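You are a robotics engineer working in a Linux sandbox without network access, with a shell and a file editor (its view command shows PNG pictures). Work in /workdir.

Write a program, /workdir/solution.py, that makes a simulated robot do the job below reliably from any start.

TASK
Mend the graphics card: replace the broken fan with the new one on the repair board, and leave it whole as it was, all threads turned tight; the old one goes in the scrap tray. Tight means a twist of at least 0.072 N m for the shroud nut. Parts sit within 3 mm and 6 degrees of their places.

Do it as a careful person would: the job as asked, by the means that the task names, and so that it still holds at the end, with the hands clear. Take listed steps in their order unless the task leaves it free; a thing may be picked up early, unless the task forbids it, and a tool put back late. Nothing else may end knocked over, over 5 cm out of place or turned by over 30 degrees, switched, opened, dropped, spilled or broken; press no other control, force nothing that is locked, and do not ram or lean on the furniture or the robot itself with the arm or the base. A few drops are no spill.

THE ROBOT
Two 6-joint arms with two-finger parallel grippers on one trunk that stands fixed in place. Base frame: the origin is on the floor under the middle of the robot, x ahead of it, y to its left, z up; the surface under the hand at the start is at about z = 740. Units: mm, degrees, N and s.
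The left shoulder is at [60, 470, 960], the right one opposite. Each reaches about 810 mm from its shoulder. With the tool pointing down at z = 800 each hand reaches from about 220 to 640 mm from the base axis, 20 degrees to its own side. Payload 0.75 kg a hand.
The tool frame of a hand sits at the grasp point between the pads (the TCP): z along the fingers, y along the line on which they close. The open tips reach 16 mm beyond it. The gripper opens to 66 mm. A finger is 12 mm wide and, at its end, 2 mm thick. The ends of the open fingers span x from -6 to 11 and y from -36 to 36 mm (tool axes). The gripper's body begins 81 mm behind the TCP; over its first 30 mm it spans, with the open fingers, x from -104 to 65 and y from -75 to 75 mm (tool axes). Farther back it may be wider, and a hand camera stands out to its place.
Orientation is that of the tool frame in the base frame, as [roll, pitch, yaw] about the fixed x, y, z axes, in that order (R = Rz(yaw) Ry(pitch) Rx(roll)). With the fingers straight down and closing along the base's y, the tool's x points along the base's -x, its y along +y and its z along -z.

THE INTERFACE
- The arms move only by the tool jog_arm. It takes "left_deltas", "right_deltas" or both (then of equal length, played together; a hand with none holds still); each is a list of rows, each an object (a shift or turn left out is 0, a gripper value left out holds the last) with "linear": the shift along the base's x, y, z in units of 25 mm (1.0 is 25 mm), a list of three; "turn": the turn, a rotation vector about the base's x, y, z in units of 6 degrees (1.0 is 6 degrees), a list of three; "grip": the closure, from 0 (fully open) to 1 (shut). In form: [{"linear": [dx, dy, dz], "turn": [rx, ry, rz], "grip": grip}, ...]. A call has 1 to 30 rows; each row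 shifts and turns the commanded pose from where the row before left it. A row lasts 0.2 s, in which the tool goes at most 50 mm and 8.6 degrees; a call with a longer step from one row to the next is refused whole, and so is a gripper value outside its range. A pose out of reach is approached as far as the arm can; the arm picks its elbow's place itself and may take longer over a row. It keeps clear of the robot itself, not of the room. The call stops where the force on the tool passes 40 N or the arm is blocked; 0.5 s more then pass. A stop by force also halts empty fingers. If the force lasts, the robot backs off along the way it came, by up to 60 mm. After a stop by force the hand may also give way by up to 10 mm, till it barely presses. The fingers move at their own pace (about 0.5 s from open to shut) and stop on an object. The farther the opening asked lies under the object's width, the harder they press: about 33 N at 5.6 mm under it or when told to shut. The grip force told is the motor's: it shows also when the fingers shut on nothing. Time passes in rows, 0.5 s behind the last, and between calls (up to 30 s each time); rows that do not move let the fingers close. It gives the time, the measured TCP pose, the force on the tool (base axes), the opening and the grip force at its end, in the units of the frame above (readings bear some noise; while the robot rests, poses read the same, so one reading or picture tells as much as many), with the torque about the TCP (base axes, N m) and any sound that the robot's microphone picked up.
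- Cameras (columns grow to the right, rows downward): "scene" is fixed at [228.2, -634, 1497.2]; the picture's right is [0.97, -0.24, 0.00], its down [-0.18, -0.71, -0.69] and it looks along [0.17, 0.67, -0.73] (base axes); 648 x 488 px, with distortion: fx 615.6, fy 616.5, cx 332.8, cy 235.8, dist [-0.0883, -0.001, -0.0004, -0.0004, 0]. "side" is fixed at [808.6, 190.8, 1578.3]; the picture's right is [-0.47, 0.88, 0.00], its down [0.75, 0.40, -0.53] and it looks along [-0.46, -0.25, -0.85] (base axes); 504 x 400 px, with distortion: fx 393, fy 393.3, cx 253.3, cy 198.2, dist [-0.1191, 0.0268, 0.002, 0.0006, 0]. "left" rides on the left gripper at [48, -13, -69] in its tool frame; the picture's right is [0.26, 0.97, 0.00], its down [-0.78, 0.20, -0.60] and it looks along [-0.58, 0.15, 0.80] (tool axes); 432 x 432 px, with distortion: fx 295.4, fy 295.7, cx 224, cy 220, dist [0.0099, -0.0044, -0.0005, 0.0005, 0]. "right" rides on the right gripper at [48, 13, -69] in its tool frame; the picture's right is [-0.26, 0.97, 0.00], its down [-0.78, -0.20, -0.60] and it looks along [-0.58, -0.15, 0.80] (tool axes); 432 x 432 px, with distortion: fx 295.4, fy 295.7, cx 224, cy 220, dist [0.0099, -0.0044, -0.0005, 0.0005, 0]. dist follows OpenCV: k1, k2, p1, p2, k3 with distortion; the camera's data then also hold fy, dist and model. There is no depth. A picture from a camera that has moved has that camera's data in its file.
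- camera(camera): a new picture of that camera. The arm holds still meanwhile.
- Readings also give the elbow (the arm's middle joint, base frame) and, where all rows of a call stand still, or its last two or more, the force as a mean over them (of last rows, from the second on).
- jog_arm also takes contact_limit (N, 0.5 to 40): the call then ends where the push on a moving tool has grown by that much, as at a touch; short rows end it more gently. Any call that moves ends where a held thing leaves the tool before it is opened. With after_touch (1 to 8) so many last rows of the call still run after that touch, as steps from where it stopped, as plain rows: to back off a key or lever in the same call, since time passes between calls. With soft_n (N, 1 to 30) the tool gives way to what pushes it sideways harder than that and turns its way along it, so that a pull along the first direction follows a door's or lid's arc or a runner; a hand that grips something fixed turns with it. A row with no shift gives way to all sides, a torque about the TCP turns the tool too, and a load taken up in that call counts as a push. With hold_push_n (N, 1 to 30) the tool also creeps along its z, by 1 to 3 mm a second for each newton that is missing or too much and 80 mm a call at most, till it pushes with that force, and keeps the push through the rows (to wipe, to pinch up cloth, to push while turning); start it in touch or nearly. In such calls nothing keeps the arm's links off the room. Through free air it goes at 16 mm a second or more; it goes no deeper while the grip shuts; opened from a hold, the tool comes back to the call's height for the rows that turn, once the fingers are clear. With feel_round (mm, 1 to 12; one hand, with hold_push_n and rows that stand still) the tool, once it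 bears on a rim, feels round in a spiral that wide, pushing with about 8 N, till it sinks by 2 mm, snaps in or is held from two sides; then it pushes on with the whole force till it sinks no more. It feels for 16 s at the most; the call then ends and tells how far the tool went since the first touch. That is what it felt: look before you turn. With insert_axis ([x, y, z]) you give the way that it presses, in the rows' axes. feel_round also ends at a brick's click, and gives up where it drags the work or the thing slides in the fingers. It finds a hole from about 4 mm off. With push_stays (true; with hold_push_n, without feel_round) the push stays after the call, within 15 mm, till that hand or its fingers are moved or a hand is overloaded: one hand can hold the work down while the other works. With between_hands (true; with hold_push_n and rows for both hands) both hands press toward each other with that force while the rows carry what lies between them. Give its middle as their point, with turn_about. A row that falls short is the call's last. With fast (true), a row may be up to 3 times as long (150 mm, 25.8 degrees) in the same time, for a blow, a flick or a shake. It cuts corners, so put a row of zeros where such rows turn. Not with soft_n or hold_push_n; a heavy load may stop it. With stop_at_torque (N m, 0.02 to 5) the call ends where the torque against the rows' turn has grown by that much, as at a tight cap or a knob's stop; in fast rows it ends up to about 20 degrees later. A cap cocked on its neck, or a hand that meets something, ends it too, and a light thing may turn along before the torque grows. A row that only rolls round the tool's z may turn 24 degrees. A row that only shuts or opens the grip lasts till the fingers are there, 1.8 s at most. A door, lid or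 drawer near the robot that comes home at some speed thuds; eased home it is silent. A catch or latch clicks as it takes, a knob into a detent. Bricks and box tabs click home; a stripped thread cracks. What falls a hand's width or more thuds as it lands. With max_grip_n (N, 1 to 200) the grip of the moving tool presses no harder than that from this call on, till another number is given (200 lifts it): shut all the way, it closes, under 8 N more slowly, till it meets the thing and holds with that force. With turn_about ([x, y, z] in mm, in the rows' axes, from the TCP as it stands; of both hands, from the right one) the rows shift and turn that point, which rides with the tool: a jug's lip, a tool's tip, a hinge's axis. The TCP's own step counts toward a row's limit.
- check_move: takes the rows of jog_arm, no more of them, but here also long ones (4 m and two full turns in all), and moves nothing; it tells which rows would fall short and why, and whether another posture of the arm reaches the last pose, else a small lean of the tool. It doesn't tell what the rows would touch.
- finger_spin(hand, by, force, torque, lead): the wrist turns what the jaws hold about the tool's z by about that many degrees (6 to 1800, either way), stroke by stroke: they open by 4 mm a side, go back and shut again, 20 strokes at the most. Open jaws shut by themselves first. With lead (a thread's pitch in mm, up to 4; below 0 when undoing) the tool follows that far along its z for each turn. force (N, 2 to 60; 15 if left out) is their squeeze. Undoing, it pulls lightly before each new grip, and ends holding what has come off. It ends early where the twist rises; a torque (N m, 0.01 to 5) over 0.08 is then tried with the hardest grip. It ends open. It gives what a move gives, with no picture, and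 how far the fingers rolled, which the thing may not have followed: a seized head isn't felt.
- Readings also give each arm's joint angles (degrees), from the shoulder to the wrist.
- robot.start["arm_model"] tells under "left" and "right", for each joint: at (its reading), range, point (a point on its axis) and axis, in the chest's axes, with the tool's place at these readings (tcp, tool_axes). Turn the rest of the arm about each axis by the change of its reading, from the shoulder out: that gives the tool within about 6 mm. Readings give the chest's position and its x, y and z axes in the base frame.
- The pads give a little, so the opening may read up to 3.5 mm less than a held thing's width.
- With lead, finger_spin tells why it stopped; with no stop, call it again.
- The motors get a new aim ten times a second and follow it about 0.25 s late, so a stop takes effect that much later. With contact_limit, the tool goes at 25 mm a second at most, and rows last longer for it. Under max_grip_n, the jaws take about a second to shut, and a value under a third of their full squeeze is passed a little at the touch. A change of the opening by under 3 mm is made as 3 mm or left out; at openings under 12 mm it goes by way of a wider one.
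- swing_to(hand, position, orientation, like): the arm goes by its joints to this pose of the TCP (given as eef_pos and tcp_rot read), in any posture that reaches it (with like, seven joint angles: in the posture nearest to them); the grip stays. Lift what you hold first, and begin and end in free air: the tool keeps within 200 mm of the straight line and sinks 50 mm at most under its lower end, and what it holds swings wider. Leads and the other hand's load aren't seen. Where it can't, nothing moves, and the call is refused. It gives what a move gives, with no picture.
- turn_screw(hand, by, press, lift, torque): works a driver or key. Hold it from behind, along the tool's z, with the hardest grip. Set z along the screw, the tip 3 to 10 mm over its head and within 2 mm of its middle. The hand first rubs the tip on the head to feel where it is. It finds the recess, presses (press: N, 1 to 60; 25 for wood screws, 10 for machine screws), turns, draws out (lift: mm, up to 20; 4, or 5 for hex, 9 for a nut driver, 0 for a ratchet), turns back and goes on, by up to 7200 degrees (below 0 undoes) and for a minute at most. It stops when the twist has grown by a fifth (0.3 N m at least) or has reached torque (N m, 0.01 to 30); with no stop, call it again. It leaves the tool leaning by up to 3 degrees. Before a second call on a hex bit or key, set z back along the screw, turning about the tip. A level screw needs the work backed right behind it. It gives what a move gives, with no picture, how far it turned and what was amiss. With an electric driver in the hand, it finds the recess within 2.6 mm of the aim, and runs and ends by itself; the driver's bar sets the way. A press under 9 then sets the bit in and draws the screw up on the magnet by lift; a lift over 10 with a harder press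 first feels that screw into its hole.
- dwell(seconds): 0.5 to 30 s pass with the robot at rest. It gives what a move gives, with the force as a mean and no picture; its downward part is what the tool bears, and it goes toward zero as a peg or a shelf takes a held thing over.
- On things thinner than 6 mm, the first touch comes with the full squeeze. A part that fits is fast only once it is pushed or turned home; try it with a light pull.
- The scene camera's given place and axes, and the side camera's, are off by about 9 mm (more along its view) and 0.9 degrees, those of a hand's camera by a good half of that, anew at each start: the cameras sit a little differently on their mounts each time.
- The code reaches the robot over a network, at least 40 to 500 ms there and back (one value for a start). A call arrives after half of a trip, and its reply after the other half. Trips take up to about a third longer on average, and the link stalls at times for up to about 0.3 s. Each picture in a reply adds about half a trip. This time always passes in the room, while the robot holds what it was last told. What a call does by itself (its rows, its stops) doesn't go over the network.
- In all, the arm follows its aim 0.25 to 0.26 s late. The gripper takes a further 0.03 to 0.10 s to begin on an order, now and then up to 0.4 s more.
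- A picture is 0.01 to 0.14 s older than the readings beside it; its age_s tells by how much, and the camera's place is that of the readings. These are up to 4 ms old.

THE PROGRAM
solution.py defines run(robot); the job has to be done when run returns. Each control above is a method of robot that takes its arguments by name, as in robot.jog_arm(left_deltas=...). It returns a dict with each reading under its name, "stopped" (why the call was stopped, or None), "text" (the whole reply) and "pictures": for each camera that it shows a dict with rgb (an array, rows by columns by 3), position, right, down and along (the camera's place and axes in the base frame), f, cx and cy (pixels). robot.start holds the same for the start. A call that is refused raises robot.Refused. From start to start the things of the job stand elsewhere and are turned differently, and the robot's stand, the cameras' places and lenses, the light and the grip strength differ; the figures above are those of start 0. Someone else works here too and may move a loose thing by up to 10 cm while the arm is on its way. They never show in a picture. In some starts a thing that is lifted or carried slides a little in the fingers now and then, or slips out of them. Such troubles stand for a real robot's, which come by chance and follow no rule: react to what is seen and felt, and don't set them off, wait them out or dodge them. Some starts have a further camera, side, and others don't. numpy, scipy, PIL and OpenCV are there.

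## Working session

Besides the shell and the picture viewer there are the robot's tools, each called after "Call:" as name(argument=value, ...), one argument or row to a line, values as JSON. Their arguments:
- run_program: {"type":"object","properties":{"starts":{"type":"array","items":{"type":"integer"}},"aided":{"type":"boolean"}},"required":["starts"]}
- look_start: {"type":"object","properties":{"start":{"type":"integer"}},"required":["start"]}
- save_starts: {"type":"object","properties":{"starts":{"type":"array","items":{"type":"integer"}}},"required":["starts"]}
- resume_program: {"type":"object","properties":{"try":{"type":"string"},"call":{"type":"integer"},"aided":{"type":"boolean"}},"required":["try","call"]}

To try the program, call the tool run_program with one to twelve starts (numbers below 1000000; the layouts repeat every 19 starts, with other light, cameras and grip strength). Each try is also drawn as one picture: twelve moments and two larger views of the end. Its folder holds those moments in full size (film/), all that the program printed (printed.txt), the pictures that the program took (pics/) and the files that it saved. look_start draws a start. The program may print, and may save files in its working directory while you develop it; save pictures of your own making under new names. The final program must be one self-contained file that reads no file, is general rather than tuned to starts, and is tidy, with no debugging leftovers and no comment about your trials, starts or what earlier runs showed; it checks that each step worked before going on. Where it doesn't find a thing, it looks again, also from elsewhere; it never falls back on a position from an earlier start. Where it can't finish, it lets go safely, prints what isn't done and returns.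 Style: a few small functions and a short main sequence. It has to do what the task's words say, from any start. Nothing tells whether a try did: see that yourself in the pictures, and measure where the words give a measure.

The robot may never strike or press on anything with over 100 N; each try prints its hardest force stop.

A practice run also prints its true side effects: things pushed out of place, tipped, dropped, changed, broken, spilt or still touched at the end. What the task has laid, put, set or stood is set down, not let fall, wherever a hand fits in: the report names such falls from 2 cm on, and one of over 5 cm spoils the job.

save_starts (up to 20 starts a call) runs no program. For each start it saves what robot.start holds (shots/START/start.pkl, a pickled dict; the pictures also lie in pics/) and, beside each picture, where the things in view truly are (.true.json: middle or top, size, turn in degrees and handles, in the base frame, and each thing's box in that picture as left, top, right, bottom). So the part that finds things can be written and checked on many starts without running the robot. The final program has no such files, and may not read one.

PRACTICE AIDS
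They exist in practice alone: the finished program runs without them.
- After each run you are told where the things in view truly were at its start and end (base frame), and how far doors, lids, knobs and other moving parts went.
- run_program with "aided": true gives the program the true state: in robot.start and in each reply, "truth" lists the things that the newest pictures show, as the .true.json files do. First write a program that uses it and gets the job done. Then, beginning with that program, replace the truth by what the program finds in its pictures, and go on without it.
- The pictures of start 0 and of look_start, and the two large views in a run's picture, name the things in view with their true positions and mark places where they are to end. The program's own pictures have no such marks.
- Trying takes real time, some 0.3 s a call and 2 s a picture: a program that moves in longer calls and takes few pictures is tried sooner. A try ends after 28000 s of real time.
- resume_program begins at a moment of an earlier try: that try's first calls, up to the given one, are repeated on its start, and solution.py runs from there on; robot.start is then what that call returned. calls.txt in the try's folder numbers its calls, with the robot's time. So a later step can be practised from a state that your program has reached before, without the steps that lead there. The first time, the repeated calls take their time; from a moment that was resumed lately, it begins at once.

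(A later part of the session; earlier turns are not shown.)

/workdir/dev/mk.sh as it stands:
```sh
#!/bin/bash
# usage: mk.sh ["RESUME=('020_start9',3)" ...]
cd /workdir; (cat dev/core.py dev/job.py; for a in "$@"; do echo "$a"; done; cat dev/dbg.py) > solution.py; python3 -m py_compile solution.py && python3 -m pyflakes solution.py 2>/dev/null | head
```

Call:
run_program(
  starts=[400,401,402,403,404,405,406,407,408,409,410,411],
)

```text
start 400: the program ran to its end; ended at 884 s after 613 calls; force stops 0; side effects: none; picture: runs/051_start400/film.png
truly, at the start (base frame, mm): fan shroud middle [393.0, -28.0, 783.0], turned -90.0 degrees; fan middle [314.0, 160.0, 754.0], turned 169.0 degrees; fan middle [393.0, -59.0, 780.0], turned -90.0 degrees; shroud nut middle [393.0, 41.0, 799.0], turned -90.0 degrees; shroud nut middle [393.0, -97.0, 799.0], turned -90.0 degrees; broken fan middle [393.0, 3.0, 780.0], turned -90.0 degrees; scrap tray top [453.0, -263.0, 752.0], turned -90.0 degrees; graphics card middle [389.0, -27.0, 777.0], turned -90.0 degrees; repair board middle [413.0, -28.0, 752.0], turned -90.0 degrees; scrap tray middle [453.0, -263.0, 760.0], turned -90.0 degrees; graphics card leaflet middle [756.0, 48.0, 873.0], turned -90.0 degrees
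truly, at the end (base frame, mm): fan shroud middle [392.0, -26.0, 783.0], turned -90.0 degrees; fan middle [393.0, 4.0, 780.0], turned 180.0 degrees; fan middle [392.0, -58.0, 780.0], turned -90.0 degrees; shroud nut middle [392.0, 42.0, 799.0], turned 160.0 degrees; shroud nut middle [393.0, -96.0, 799.0], turned -120.0 degrees; broken fan middle [454.0, -259.0, 758.0], turned -90.0 degrees; scrap tray top [453.0, -263.0, 752.0], turned -90.0 degrees; scrap tray middle [453.0, -263.0, 760.0], turned -90.0 degrees; graphics card middle [388.0, -26.0, 777.0], turned -90.0 degrees; repair board middle [413.0, -28.0, 752.0], turned -90.0 degrees
the left arm was held up

start 401: the program ran to its end; ended at 938 s after 631 calls; force stops 0; side effects: none; picture: runs/051_start401/film.png
truly, at the start (base frame, mm): fan shroud middle [343.0, -128.0, 783.0], turned -90.0 degrees; fan middle [296.0, 137.0, 754.0], turned -26.0 degrees; fan middle [343.0, -159.0, 780.0], turned -90.0 degrees; shroud nut middle [343.0, -59.0, 799.0], turned -90.0 degrees; shroud nut middle [343.0, -197.0, 799.0], turned -90.0 degrees; broken fan middle [343.0, -97.0, 780.0], turned -90.0 degrees; scrap tray top [403.0, -363.0, 752.0], turned -90.0 degrees; scrap tray middle [403.0, -363.0, 760.0], turned -90.0 degrees; graphics card middle [339.0, -127.0, 777.0], turned -90.0 degrees; repair board middle [363.0, -128.0, 752.0], turned -90.0 degrees; graphics card leaflet middle [658.0, -157.0, 873.0], turned -86.0 degrees
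truly, at the end (base frame, mm): fan shroud middle [343.0, -129.0, 783.0], turned -90.0 degrees; fan middle [344.0, -97.0, 780.0], turned 0.0 degrees; fan middle [343.0, -159.0, 780.0], turned -90.0 degrees; shroud nut middle [343.0, -59.0, 799.0], turned -110.0 degrees; shroud nut middle [343.0, -197.0, 799.0], turned -115.0 degrees; broken fan middle [403.0, -364.0, 758.0], turned -90.0 degrees; scrap tray top [403.0, -363.0, 752.0], turned -90.0 degrees; scrap tray middle [403.0, -363.0, 760.0], turned -90.0 degrees; graphics card middle [339.0, -127.0, 777.0], turned -90.0 degrees; repair board middle [363.0, -128.0, 752.0], turned -90.0 degrees; yellow plug middle [512.0, -827.0, 745.0], turned -90.0 degrees; graphics card leaflet middle [658.0, -157.0, 873.0], turned -86.0 degrees
the new fan is not where it was

start 402: the program ran to its end; ended at 1008 s after 617 calls; force stops 0; side effects: none; picture: runs/051_start402/film.png
truly, at the start (base frame, mm): fan shroud middle [443.0, -28.0, 783.0], turned -90.0 degrees; fan middle [371.0, 229.0, 754.0], turned -86.0 degrees; fan middle [443.0, -59.0, 780.0], turned -90.0 degrees; shroud nut middle [443.0, 41.0, 799.0], turned -90.0 degrees; shroud nut middle [443.0, -97.0, 799.0], turned -90.0 degrees; broken fan middle [443.0, 3.0, 780.0], turned -90.0 degrees; scrap tray top [503.0, -263.0, 752.0], turned -90.0 degrees; graphics card middle [439.0, -27.0, 777.0], turned -90.0 degrees; repair board middle [463.0, -28.0, 752.0], turned -90.0 degrees; scrap tray middle [503.0, -263.0, 760.0], turned -90.0 degrees
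truly, at the end (base frame, mm): fan shroud middle [443.0, -27.0, 783.0], turned -90.0 degrees; fan middle [443.0, 3.0, 780.0], turned -90.0 degrees; fan middle [442.0, -58.0, 780.0], turned -90.0 degrees; shroud nut middle [443.0, 41.0, 799.0], turned 151.0 degrees; shroud nut middle [443.0, -97.0, 799.0], turned -114.0 degrees; broken fan middle [504.0, -262.0, 758.0], turned -90.0 degrees; scrap tray top [503.0, -263.0, 752.0], turned -90.0 degrees; scrap tray middle [503.0, -263.0, 760.0], turned -90.0 degrees; graphics card middle [439.0, -27.0, 777.0], turned -90.0 degrees; repair board middle [463.0, -28.0, 752.0], turned -90.0 degrees

start 403: the program ran to its end; ended at 939 s after 635 calls; force stops 0; side effects: none; picture: runs/051_start403/film.png
truly, at the start (base frame, mm): fan shroud middle [393.0, 72.0, 783.0], turned -90.0 degrees; fan middle [391.0, 295.0, 754.0], turned 53.0 degrees; fan middle [393.0, 41.0, 780.0], turned -90.0 degrees; shroud nut middle [393.0, 141.0, 799.0], turned -90.0 degrees; shroud nut middle [393.0, 3.0, 799.0], turned -90.0 degrees; broken fan middle [393.0, 103.0, 780.0], turned -90.0 degrees; scrap tray top [453.0, -163.0, 752.0], turned -90.0 degrees; scrap tray middle [453.0, -163.0, 760.0], turned -90.0 degrees; graphics card middle [389.0, 73.0, 777.0], turned -90.0 degrees; repair board middle [413.0, 72.0, 752.0], turned -90.0 degrees; graphics card leaflet middle [729.0, -24.0, 873.0], turned -79.0 degrees
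truly, at the end (base frame, mm): fan shroud middle [392.0, 72.0, 783.0], turned -91.0 degrees; fan middle [392.0, 103.0, 780.0], turned 90.0 degrees; fan middle [392.0, 42.0, 780.0], turned -90.0 degrees; shroud nut middle [393.0, 141.0, 799.0], turned 160.0 degrees; shroud nut middle [393.0, 3.0, 799.0], turned 159.0 degrees; broken fan middle [453.0, -162.0, 758.0], turned -90.0 degrees; scrap tray top [453.0, -163.0, 752.0], turned -90.0 degrees; scrap tray middle [453.0, -163.0, 760.0], turned -90.0 degrees; graphics card middle [389.0, 73.0, 777.0], turned -90.0 degrees; repair board middle [413.0, 72.0, 752.0], turned -90.0 degrees; graphics card leaflet middle [729.0, -24.0, 873.0], turned -79.0 degrees

start 404: the program ran to its end; ended at 1101 s after 683 calls; force stops 0; side effects: none; picture: runs/051_start404/film.png
truly, at the start (base frame, mm): fan shroud middle [393.0, 22.0, 783.0], turned -90.0 degrees; fan middle [391.0, 253.0, 754.0], turned 130.0 degrees; fan middle [393.0, -9.0, 780.0], turned -90.0 degrees; shroud nut middle [393.0, 91.0, 799.0], turned -90.0 degrees; shroud nut middle [393.0, -47.0, 799.0], turned -90.0 degrees; broken fan middle [393.0, 53.0, 780.0], turned -90.0 degrees; scrap tray top [453.0, -213.0, 752.0], turned -90.0 degrees; graphics card middle [389.0, 23.0, 777.0], turned -90.0 degrees; repair board middle [413.0, 22.0, 752.0], turned -90.0 degrees; scrap tray middle [453.0, -213.0, 760.0], turned -90.0 degrees
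truly, at the end (base frame, mm): fan shroud middle [394.0, 21.0, 783.0], turned -90.0 degrees; fan middle [393.0, 53.0, 780.0], turned 90.0 degrees; fan middle [393.0, -9.0, 780.0], turned -90.0 degrees; shroud nut middle [394.0, 91.0, 799.0], turned 164.0 degrees; shroud nut middle [393.0, -47.0, 799.0], turned -111.0 degrees; broken fan middle [457.0, -210.0, 758.0], turned -90.0 degrees; scrap tray top [453.0, -213.0, 752.0], turned -90.0 degrees; scrap tray middle [453.0, -213.0, 760.0], turned -90.0 degrees; graphics card middle [390.0, 23.0, 777.0], turned -90.0 degrees; repair board middle [413.0, 22.0, 752.0], turned -90.0 degrees; yellow plug middle [562.0, -677.0, 745.0], turned -90.0 degrees
the shroud is not where it was
the left arm was held up

start 405: the program ran to its end; ended at 948 s after 656 calls; force stops 0; side effects: none; picture: runs/051_start405/film.png
truly, at the start (base frame, mm): fan shroud middle [393.0, -78.0, 783.0], turned -90.0 degrees; fan middle [419.0, 149.0, 754.0], turned 145.0 degrees; fan middle [393.0, -109.0, 780.0], turned -90.0 degrees; shroud nut middle [393.0, -9.0, 799.0], turned -90.0 degrees; shroud nut middle [393.0, -147.0, 799.0], turned -90.0 degrees; broken fan middle [393.0, -47.0, 780.0], turned -90.0 degrees; scrap tray top [453.0, -313.0, 752.0], turned -90.0 degrees; graphics card middle [389.0, -77.0, 777.0], turned -90.0 degrees; repair board middle [413.0, -78.0, 752.0], turned -90.0 degrees; scrap tray middle [453.0, -313.0, 760.0], turned -90.0 degrees; graphics card leaflet middle [730.0, 15.0, 873.0], turned -104.0 degrees
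truly, at the end (base frame, mm): fan shroud middle [393.0, -78.0, 783.0], turned -90.0 degrees; fan middle [393.0, -48.0, 780.0], turned -180.0 degrees; fan middle [393.0, -110.0, 780.0], turned -90.0 degrees; shroud nut middle [393.0, -9.0, 799.0], turned -120.0 degrees; shroud nut middle [393.0, -147.0, 799.0], turned -119.0 degrees; broken fan middle [453.0, -312.0, 758.0], turned -91.0 degrees; scrap tray top [453.0, -313.0, 752.0], turned -90.0 degrees; scrap tray middle [453.0, -313.0, 760.0], turned -90.0 degrees; graphics card middle [389.0, -77.0, 777.0], turned -90.0 degrees; repair board middle [413.0, -78.0, 752.0], turned -90.0 degrees; graphics card leaflet middle [730.0, 15.0, 873.0], turned -104.0 degrees; yellow plug middle [562.0, -777.0, 745.0], turned -90.0 degrees

start 406: the program ran to its end; ended at 998 s after 693 calls; force stops 0; side effects: none; picture: runs/051_start406/film.png
truly, at the start (base frame, mm): fan shroud middle [393.0, 72.0, 783.0], turned -90.0 degrees; fan middle [348.0, 295.0, 754.0], turned -71.0 degrees; fan middle [393.0, 41.0, 780.0], turned -90.0 degrees; shroud nut middle [393.0, 141.0, 799.0], turned -90.0 degrees; shroud nut middle [393.0, 3.0, 799.0], turned -90.0 degrees; broken fan middle [393.0, 103.0, 780.0], turned -90.0 degrees; scrap tray top [453.0, -163.0, 752.0], turned -90.0 degrees; graphics card middle [389.0, 73.0, 777.0], turned -90.0 degrees; repair board middle [413.0, 72.0, 752.0], turned -90.0 degrees; scrap tray middle [453.0, -163.0, 760.0], turned -90.0 degrees; graphics card leaflet middle [723.0, 119.0, 873.0], turned -78.0 degrees
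truly, at the end (base frame, mm): fan shroud middle [393.0, 72.0, 783.0], turned -90.0 degrees; fan middle [393.0, 103.0, 780.0], turned -90.0 degrees; fan middle [393.0, 42.0, 780.0], turned -90.0 degrees; shroud nut middle [393.0, 142.0, 799.0], turned 157.0 degrees; shroud nut middle [393.0, 4.0, 799.0], turned -172.0 degrees; broken fan middle [453.0, -161.0, 758.0], turned -90.0 degrees; scrap tray top [453.0, -163.0, 752.0], turned -90.0 degrees; scrap tray middle [453.0, -163.0, 760.0], turned -90.0 degrees; graphics card middle [389.0, 74.0, 777.0], turned -90.0 degrees; repair board middle [413.0, 72.0, 752.0], turned -90.0 degrees; yellow plug middle [562.0, -627.0, 745.0], turned -90.0 degrees; graphics card leaflet middle [723.0, 119.0, 873.0], turned -78.0 degrees
the fingers took the broken fan too high, or too near what lies under it

start 407: the program ran to its end; ended at 1041 s after 615 calls; force stops 0; side effects: none; picture: runs/051_start407/film.png
truly, at the start (base frame, mm): fan shroud middle [343.0, -128.0, 783.0], turned -90.0 degrees; fan middle [292.0, 160.0, 754.0], turned -15.0 degrees; fan middle [343.0, -159.0, 780.0], turned -90.0 degrees; shroud nut middle [343.0, -59.0, 799.0], turned -90.0 degrees; shroud nut middle [343.0, -197.0, 799.0], turned -90.0 degrees; broken fan middle [343.0, -97.0, 780.0], turned -90.0 degrees; scrap tray top [403.0, -363.0, 752.0], turned -90.0 degrees; graphics card middle [339.0, -127.0, 777.0], turned -90.0 degrees; repair board middle [363.0, -128.0, 752.0], turned -90.0 degrees; scrap tray middle [403.0, -363.0, 760.0], turned -90.0 degrees; graphics card leaflet middle [683.0, -17.0, 873.0], turned -90.0 degrees
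truly, at the end (base frame, mm): fan shroud middle [343.0, -129.0, 783.0], turned -90.0 degrees; fan middle [343.0, -98.0, 780.0], turned 0.0 degrees; fan middle [343.0, -160.0, 780.0], turned -90.0 degrees; shroud nut middle [343.0, -59.0, 799.0], turned -117.0 degrees; shroud nut middle [343.0, -197.0, 799.0], turned -110.0 degrees; broken fan middle [406.0, -362.0, 758.0], turned -90.0 degrees; scrap tray top [403.0, -363.0, 752.0], turned -90.0 degrees; scrap tray middle [403.0, -363.0, 760.0], turned -90.0 degrees; graphics card middle [339.0, -127.0, 777.0], turned -90.0 degrees; repair board middle [363.0, -128.0, 752.0], turned -90.0 degrees; graphics card leaflet middle [683.0, -17.0, 873.0], turned -90.0 degrees; yellow plug middle [512.0, -827.0, 745.0], turned -90.0 degrees

start 408: the program ran to its end; ended at 994 s after 599 calls; force stops 0; side effects: none; picture: runs/051_start408/film.png
truly, at the start (base frame, mm): fan shroud middle [343.0, 22.0, 783.0], turned -90.0 degrees; fan middle [365.0, 238.0, 754.0], turned -72.0 degrees; fan middle [343.0, -9.0, 780.0], turned -90.0 degrees; shroud nut middle [343.0, 91.0, 799.0], turned -90.0 degrees; shroud nut middle [343.0, -47.0, 799.0], turned -90.0 degrees; broken fan middle [343.0, 53.0, 780.0], turned -90.0 degrees; scrap tray top [403.0, -213.0, 752.0], turned -90.0 degrees; graphics card middle [339.0, 23.0, 777.0], turned -90.0 degrees; repair board middle [363.0, 22.0, 752.0], turned -90.0 degrees; scrap tray middle [403.0, -213.0, 760.0], turned -90.0 degrees
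truly, at the end (base frame, mm): fan shroud middle [342.0, 22.0, 783.0], turned -90.0 degrees; fan middle [342.0, 53.0, 780.0], turned -90.0 degrees; fan middle [342.0, -8.0, 780.0], turned -90.0 degrees; shroud nut middle [342.0, 91.0, 799.0], turned 178.0 degrees; shroud nut middle [342.0, -47.0, 799.0], turned -112.0 degrees; broken fan middle [404.0, -212.0, 758.0], turned -90.0 degrees; scrap tray top [403.0, -213.0, 752.0], turned -90.0 degrees; scrap tray middle [403.0, -213.0, 760.0], turned -90.0 degrees; graphics card middle [338.0, 23.0, 777.0], turned -90.0 degrees; repair board middle [363.0, 22.0, 752.0], turned -90.0 degrees
the left arm was held up

start 409: the program ran to its end; ended at 985 s after 637 calls; force stops 0; side effects: none; picture: runs/051_start409/film.png
truly, at the start (base frame, mm): fan shroud middle [393.0, 22.0, 783.0], turned -90.0 degrees; fan middle [453.0, 255.0, 754.0], turned -89.0 degrees; fan middle [393.0, -9.0, 780.0], turned -90.0 degrees; shroud nut middle [393.0, 91.0, 799.0], turned -90.0 degrees; shroud nut middle [393.0, -47.0, 799.0], turned -90.0 degrees; broken fan middle [393.0, 53.0, 780.0], turned -90.0 degrees; scrap tray top [453.0, -213.0, 752.0], turned -90.0 degrees; graphics card middle [389.0, 23.0, 777.0], turned -90.0 degrees; repair board middle [413.0, 22.0, 752.0], turned -90.0 degrees; scrap tray middle [453.0, -213.0, 760.0], turned -90.0 degrees; graphics card leaflet middle [739.0, -71.0, 873.0], turned -89.0 degrees
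truly, at the end (base frame, mm): fan shroud middle [394.0, 21.0, 783.0], turned -90.0 degrees; fan middle [393.0, 53.0, 780.0], turned -90.0 degrees; fan middle [393.0, -9.0, 780.0], turned -90.0 degrees; shroud nut middle [393.0, 91.0, 799.0], turned 158.0 degrees; shroud nut middle [393.0, -47.0, 799.0], turned -110.0 degrees; broken fan middle [455.0, -212.0, 758.0], turned -91.0 degrees; scrap tray top [453.0, -213.0, 752.0], turned -90.0 degrees; scrap tray middle [453.0, -213.0, 760.0], turned -90.0 degrees; graphics card middle [389.0, 23.0, 777.0], turned -90.0 degrees; repair board middle [413.0, 22.0, 752.0], turned -90.0 degrees; graphics card leaflet middle [739.0, -71.0, 873.0], turned -89.0 degrees
the shroud is not where it was

start 410: the program ran to its end; ended at 1076 s after 685 calls; force stops 0; side effects: none; picture: runs/051_start410/film.png
truly, at the start (base frame, mm): fan shroud middle [293.0, -28.0, 783.0], turned -90.0 degrees; fan middle [336.0, 174.0, 754.0], turned -84.0 degrees; fan middle [293.0, -59.0, 780.0], turned -90.0 degrees; shroud nut middle [293.0, 41.0, 799.0], turned -90.0 degrees; shroud nut middle [293.0, -97.0, 799.0], turned -90.0 degrees; broken fan middle [293.0, 3.0, 780.0], turned -90.0 degrees; scrap tray top [353.0, -263.0, 752.0], turned -90.0 degrees; graphics card middle [289.0, -27.0, 777.0], turned -90.0 degrees; repair board middle [313.0, -28.0, 752.0], turned -90.0 degrees; scrap tray middle [353.0, -263.0, 760.0], turned -90.0 degrees; graphics card leaflet middle [613.0, -99.0, 873.0], turned -85.0 degrees
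truly, at the end (base frame, mm): fan shroud middle [293.0, -28.0, 783.0], turned -90.0 degrees; fan middle [294.0, 4.0, 780.0], turned -90.0 degrees; fan middle [293.0, -58.0, 780.0], turned -90.0 degrees; shroud nut middle [293.0, 42.0, 799.0], turned 153.0 degrees; shroud nut middle [293.0, -96.0, 799.0], turned -124.0 degrees; broken fan middle [357.0, -262.0, 758.0], turned -90.0 degrees; scrap tray top [353.0, -262.0, 752.0], turned -90.0 degrees; scrap tray middle [353.0, -262.0, 760.0], turned -90.0 degrees; graphics card middle [289.0, -26.0, 777.0], turned -90.0 degrees; repair board middle [313.0, -28.0, 752.0], turned -90.0 degrees; graphics card leaflet middle [613.0, -99.0, 873.0], turned -85.0 degrees; yellow plug middle [463.0, -727.0, 745.0], turned -90.0 degrees
the right arm was held up
the left arm was held up
the left nut is not where it was

start 411: the program ran to its end; ended at 958 s after 671 calls; force stops 0; side effects: none; picture: runs/051_start411/film.png
truly, at the start (base frame, mm): fan shroud middle [393.0, -28.0, 783.0], turned -90.0 degrees; fan middle [330.0, 203.0, 754.0], turned 46.0 degrees; fan middle [393.0, -59.0, 780.0], turned -90.0 degrees; shroud nut middle [393.0, 41.0, 799.0], turned -90.0 degrees; shroud nut middle [393.0, -97.0, 799.0], turned -90.0 degrees; broken fan middle [393.0, 3.0, 780.0], turned -90.0 degrees; scrap tray top [453.0, -263.0, 752.0], turned -90.0 degrees; graphics card middle [389.0, -27.0, 777.0], turned -90.0 degrees; repair board middle [413.0, -28.0, 752.0], turned -90.0 degrees; graphics card leaflet middle [725.0, 27.0, 873.0], turned -86.0 degrees; scrap tray middle [453.0, -263.0, 760.0], turned -90.0 degrees
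truly, at the end (base frame, mm): fan shroud middle [393.0, -27.0, 783.0], turned -90.0 degrees; fan middle [393.0, 4.0, 780.0], turned 90.0 degrees; fan middle [392.0, -58.0, 780.0], turned -90.0 degrees; shroud nut middle [393.0, 42.0, 799.0], turned 151.0 degrees; shroud nut middle [393.0, -96.0, 799.0], turned -127.0 degrees; broken fan middle [455.0, -263.0, 758.0], turned -90.0 degrees; scrap tray top [453.0, -263.0, 752.0], turned -90.0 degrees; scrap tray middle [453.0, -263.0, 760.0], turned -90.0 degrees; graphics card middle [389.0, -26.0, 777.0], turned -90.0 degrees; repair board middle [413.0, -28.0, 752.0], turned -90.0 degrees; yellow plug middle [562.0, -727.0, 745.0], turned -90.0 degrees; graphics card leaflet middle [725.0, 27.0, 873.0], turned -86.0 degrees
```

```bash
cd /workdir; ls runs/051_start400 | head; head -30 runs/051_start400/calls.txt | cut -c1-260; cat runs/051_start400/printed.txt; grep -l "held up" runs/0[34]*/printed.txt runs/05*/printed.txt | tr '\n' ' '
```

```text
calls.txt
film
film.png
pics
printed.txt
solution.py
1 2.4 s swing_to
2 3.3 s jog_arm
3 3.4 s camera
4 4.4 s jog_arm
5 4.4 s camera
6 7.2 s swing_to
7 8.1 s jog_arm
8 8.2 s camera
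9 9.2 s jog_arm
10 9.2 s camera
11 10.4 s jog_arm
12 13.0 s jog_arm
13 13.1 s camera
14 21.7 s jog_arm
15 21.7 s camera
16 21.8 s camera
17 23.6 s jog_arm
18 23.7 s camera
19 24.9 s jog_arm
20 25.0 s camera
21 26.3 s jog_arm
22 26.4 s camera
23 29.3 s jog_arm
24 30.0 s jog_arm
25 32.4 s jog_arm
26 32.5 s camera
27 41.7 s jog_arm
28 41.8 s camera
29 41.9 s camera
30 43.6 s jog_arm
the left arm was held up
runs/033_start100/printed.txt runs/033_start114/printed.txt runs/033_start117/printed.txt runs/033_start118/printed.txt runs/034_start100/printed.txt runs/034_start11/printed.txt runs/034_start110/printed.txt runs/034_start114/printed.txt runs/034_start115/printed.txt runs/034_start116/printed.txt runs/034_start118/printed.txt runs/036_start100/printed.txt runs/036_start11/printed.txt runs/036_start117/printed.txt runs/038_start206/printed.txt runs/040_start309/printed.txt runs/045_start251/printed.txt runs/045_start252/printed.txt runs/047_start261/printed.txt runs/047_start262/printed.txt runs/049_start251/printed.txt runs/051_start400/printed.txt runs/051_start404/printed.txt runs/051_start408/printed.txt runs/051_start410/printed.txt 
```

View /workdir/runs/051_start410/film.png

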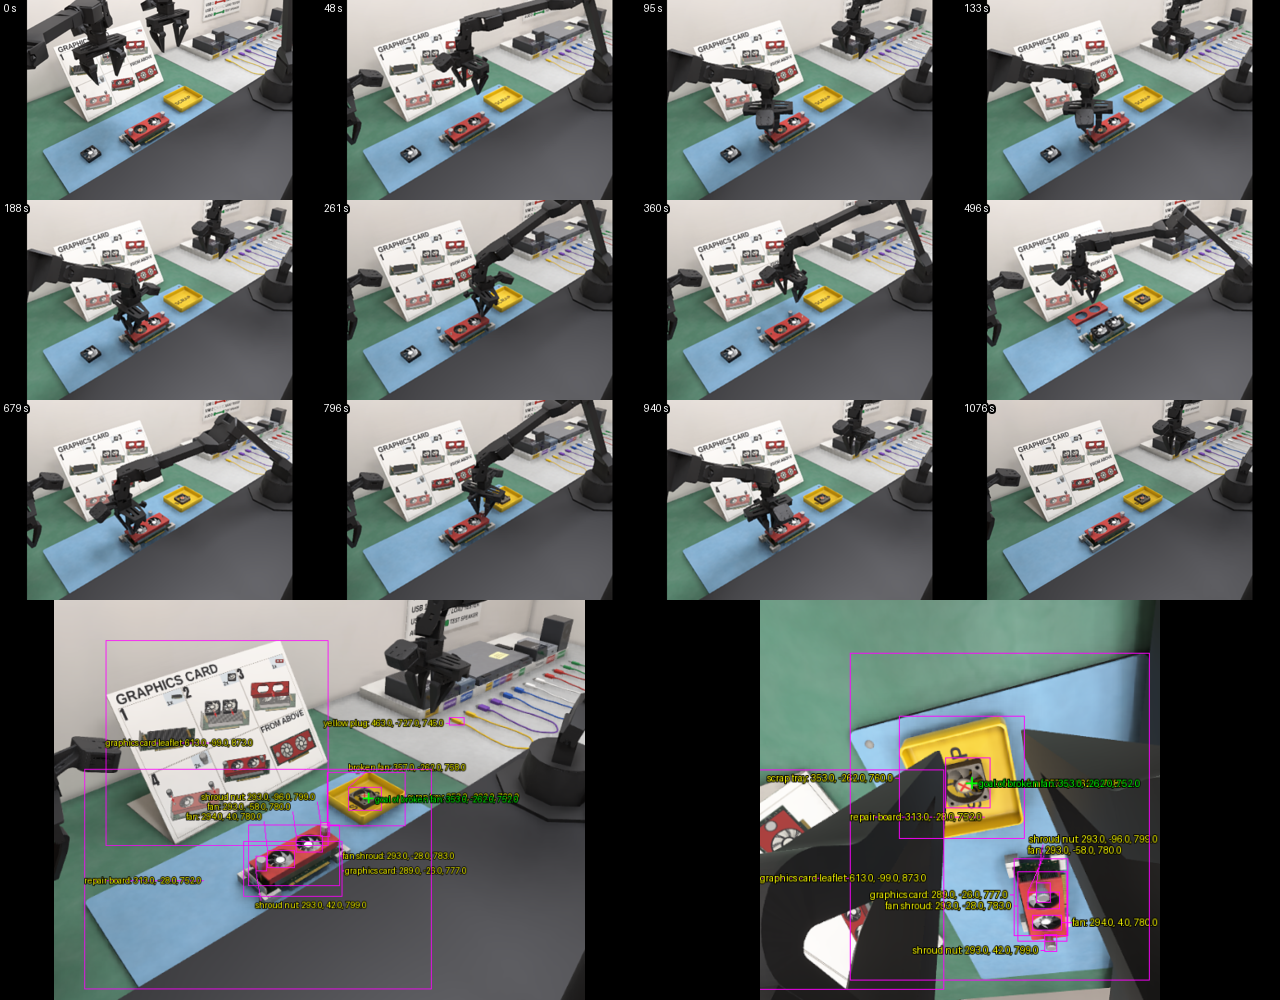

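```bash
cd /workdir && dev/mk.sh; ls runs/051_start400/pics | wc -l; ls runs/051_start400/pics | head -8
```

```text
210
000_left.json
000_left.png
000_right.json
000_right.png
000_scene.json
000_scene.png
000_side.json
000_side.png
```

Call:
run_program(
  starts=[400,404,408,410],
  aided=true,
)

```text
start 400: the program ran to its end; ended at 1073 s after 746 calls; force stops 0; side effects: none; picture: runs/052_start400/film.png
truly, at the start (base frame, mm): fan shroud middle [393.0, -28.0, 783.0], turned -90.0 degrees; fan middle [314.0, 160.0, 754.0], turned 169.0 degrees; fan middle [393.0, -59.0, 780.0], turned -90.0 degrees; shroud nut middle [393.0, 41.0, 799.0], turned -90.0 degrees; shroud nut middle [393.0, -97.0, 799.0], turned -90.0 degrees; broken fan middle [393.0, 3.0, 780.0], turned -90.0 degrees; scrap tray top [453.0, -263.0, 752.0], turned -90.0 degrees; graphics card middle [389.0, -27.0, 777.0], turned -90.0 degrees; repair board middle [413.0, -28.0, 752.0], turned -90.0 degrees; scrap tray middle [453.0, -263.0, 760.0], turned -90.0 degrees; graphics card leaflet middle [756.0, 48.0, 873.0], turned -90.0 degrees
truly, at the end (base frame, mm): fan shroud middle [394.0, -27.0, 783.0], turned -90.0 degrees; fan middle [393.0, 4.0, 780.0], turned 180.0 degrees; fan middle [393.0, -58.0, 780.0], turned -90.0 degrees; shroud nut middle [393.0, 42.0, 799.0], turned 92.0 degrees; shroud nut middle [393.0, -96.0, 799.0], turned -125.0 degrees; broken fan middle [454.0, -261.0, 758.0], turned -90.0 degrees; scrap tray top [453.0, -262.0, 752.0], turned -90.0 degrees; scrap tray middle [453.0, -262.0, 760.0], turned -90.0 degrees; graphics card middle [389.0, -26.0, 777.0], turned -90.0 degrees; repair board middle [413.0, -27.0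, 752.0], turned -90.0 degrees
the left nut hangs on its thread # 132
the right nut is not tight # 634

start 404: the program ran to its end; ended at 1022 s after 638 calls; force stops 0; side effects: none; picture: runs/052_start404/film.png
truly, at the start (base frame, mm): fan shroud middle [393.0, 22.0, 783.0], turned -90.0 degrees; fan middle [391.0, 253.0, 754.0], turned 130.0 degrees; fan middle [393.0, -9.0, 780.0], turned -90.0 degrees; shroud nut middle [393.0, 91.0, 799.0], turned -90.0 degrees; shroud nut middle [393.0, -47.0, 799.0], turned -90.0 degrees; broken fan middle [393.0, 53.0, 780.0], turned -90.0 degrees; scrap tray top [453.0, -213.0, 752.0], turned -90.0 degrees; graphics card middle [389.0, 23.0, 777.0], turned -90.0 degrees; repair board middle [413.0, 22.0, 752.0], turned -90.0 degrees; scrap tray middle [453.0, -213.0, 760.0], turned -90.0 degrees
truly, at the end (base frame, mm): fan shroud middle [394.0, 21.0, 783.0], turned -90.0 degrees; fan middle [394.0, 52.0, 780.0], turned 90.0 degrees; fan middle [393.0, -9.0, 780.0], turned -91.0 degrees; shroud nut middle [394.0, 91.0, 799.0], turned 161.0 degrees; shroud nut middle [393.0, -47.0, 799.0], turned -108.0 degrees; broken fan middle [455.0, -212.0, 758.0], turned -90.0 degrees; scrap tray top [453.0, -213.0, 752.0], turned -90.0 degrees; scrap tray middle [453.0, -213.0, 760.0], turned -90.0 degrees; graphics card middle [389.0, 23.0, 777.0], turned -90.0 degrees; repair board middle [413.0, 21.0, 752.0], turned -90.0 degrees; yellow plug middle [562.0, -677.0, 745.0], turned -90.0 degrees

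start 408: the program ran to its end; ended at 1012 s after 618 calls; force stops 0; side effects: none; picture: runs/052_start408/film.png
truly, at the start (base frame, mm): fan shroud middle [343.0, 22.0, 783.0], turned -90.0 degrees; fan middle [365.0, 238.0, 754.0], turned -72.0 degrees; fan middle [343.0, -9.0, 780.0], turned -90.0 degrees; shroud nut middle [343.0, 91.0, 799.0], turned -90.0 degrees; shroud nut middle [343.0, -47.0, 799.0], turned -90.0 degrees; broken fan middle [343.0, 53.0, 780.0], turned -90.0 degrees; scrap tray top [403.0, -213.0, 752.0], turned -90.0 degrees; graphics card middle [339.0, 23.0, 777.0], turned -90.0 degrees; repair board middle [363.0, 22.0, 752.0], turned -90.0 degrees; scrap tray middle [403.0, -213.0, 760.0], turned -90.0 degrees
truly, at the end (base frame, mm): fan shroud middle [344.0, 21.0, 783.0], turned -90.0 degrees; fan middle [343.0, 53.0, 780.0], turned -90.0 degrees; fan middle [343.0, -9.0, 780.0], turned -89.0 degrees; shroud nut middle [343.0, 91.0, 799.0], turned -180.0 degrees; shroud nut middle [343.0, -47.0, 799.0], turned -115.0 degrees; broken fan middle [404.0, -212.0, 758.0], turned -90.0 degrees; scrap tray top [403.0, -213.0, 752.0], turned -90.0 degrees; scrap tray middle [403.0, -213.0, 760.0], turned -90.0 degrees; graphics card middle [339.0, 23.0, 777.0], turned -90.0 degrees; repair board middle [363.0, 22.0, 752.0], turned -90.0 degrees
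the shroud is not where it was # 337

start 410: the program ran to its end; ended at 1041 s after 675 calls; force stops 0; side effects: none; picture: runs/052_start410/film.png
truly, at the start (base frame, mm): fan shroud middle [293.0, -28.0, 783.0], turned -90.0 degrees; fan middle [336.0, 174.0, 754.0], turned -84.0 degrees; fan middle [293.0, -59.0, 780.0], turned -90.0 degrees; shroud nut middle [293.0, 41.0, 799.0], turned -90.0 degrees; shroud nut middle [293.0, -97.0, 799.0], turned -90.0 degrees; broken fan middle [293.0, 3.0, 780.0], turned -90.0 degrees; scrap tray top [353.0, -263.0, 752.0], turned -90.0 degrees; graphics card middle [289.0, -27.0, 777.0], turned -90.0 degrees; repair board middle [313.0, -28.0, 752.0], turned -90.0 degrees; scrap tray middle [353.0, -263.0, 760.0], turned -90.0 degrees; graphics card leaflet middle [613.0, -99.0, 873.0], turned -85.0 degrees
truly, at the end (base frame, mm): fan shroud middle [294.0, -27.0, 783.0], turned -90.0 degrees; fan middle [294.0, 5.0, 780.0], turned -90.0 degrees; fan middle [294.0, -58.0, 780.0], turned -90.0 degrees; shroud nut middle [293.0, 42.0, 799.0], turned -179.0 degrees; shroud nut middle [293.0, -96.0, 799.0], turned -110.0 degrees; broken fan middle [355.0, -263.0, 758.0], turned -90.0 degrees; scrap tray top [353.0, -262.0, 752.0], turned -90.0 degrees; scrap tray middle [353.0, -262.0, 760.0], turned -90.0 degrees; graphics card middle [289.0, -26.0, 777.0], turned -90.0 degrees; repair board middle [313.0, -27.0, 752.0], turned -90.0 degrees; graphics card leaflet middle [613.0, -99.0, 873.0], turned -85.0 degrees; yellow plug middle [463.0, -727.0, 745.0], turned -90.0 degrees
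the new fan is not where it was # 317
the right arm was held up # 372
```

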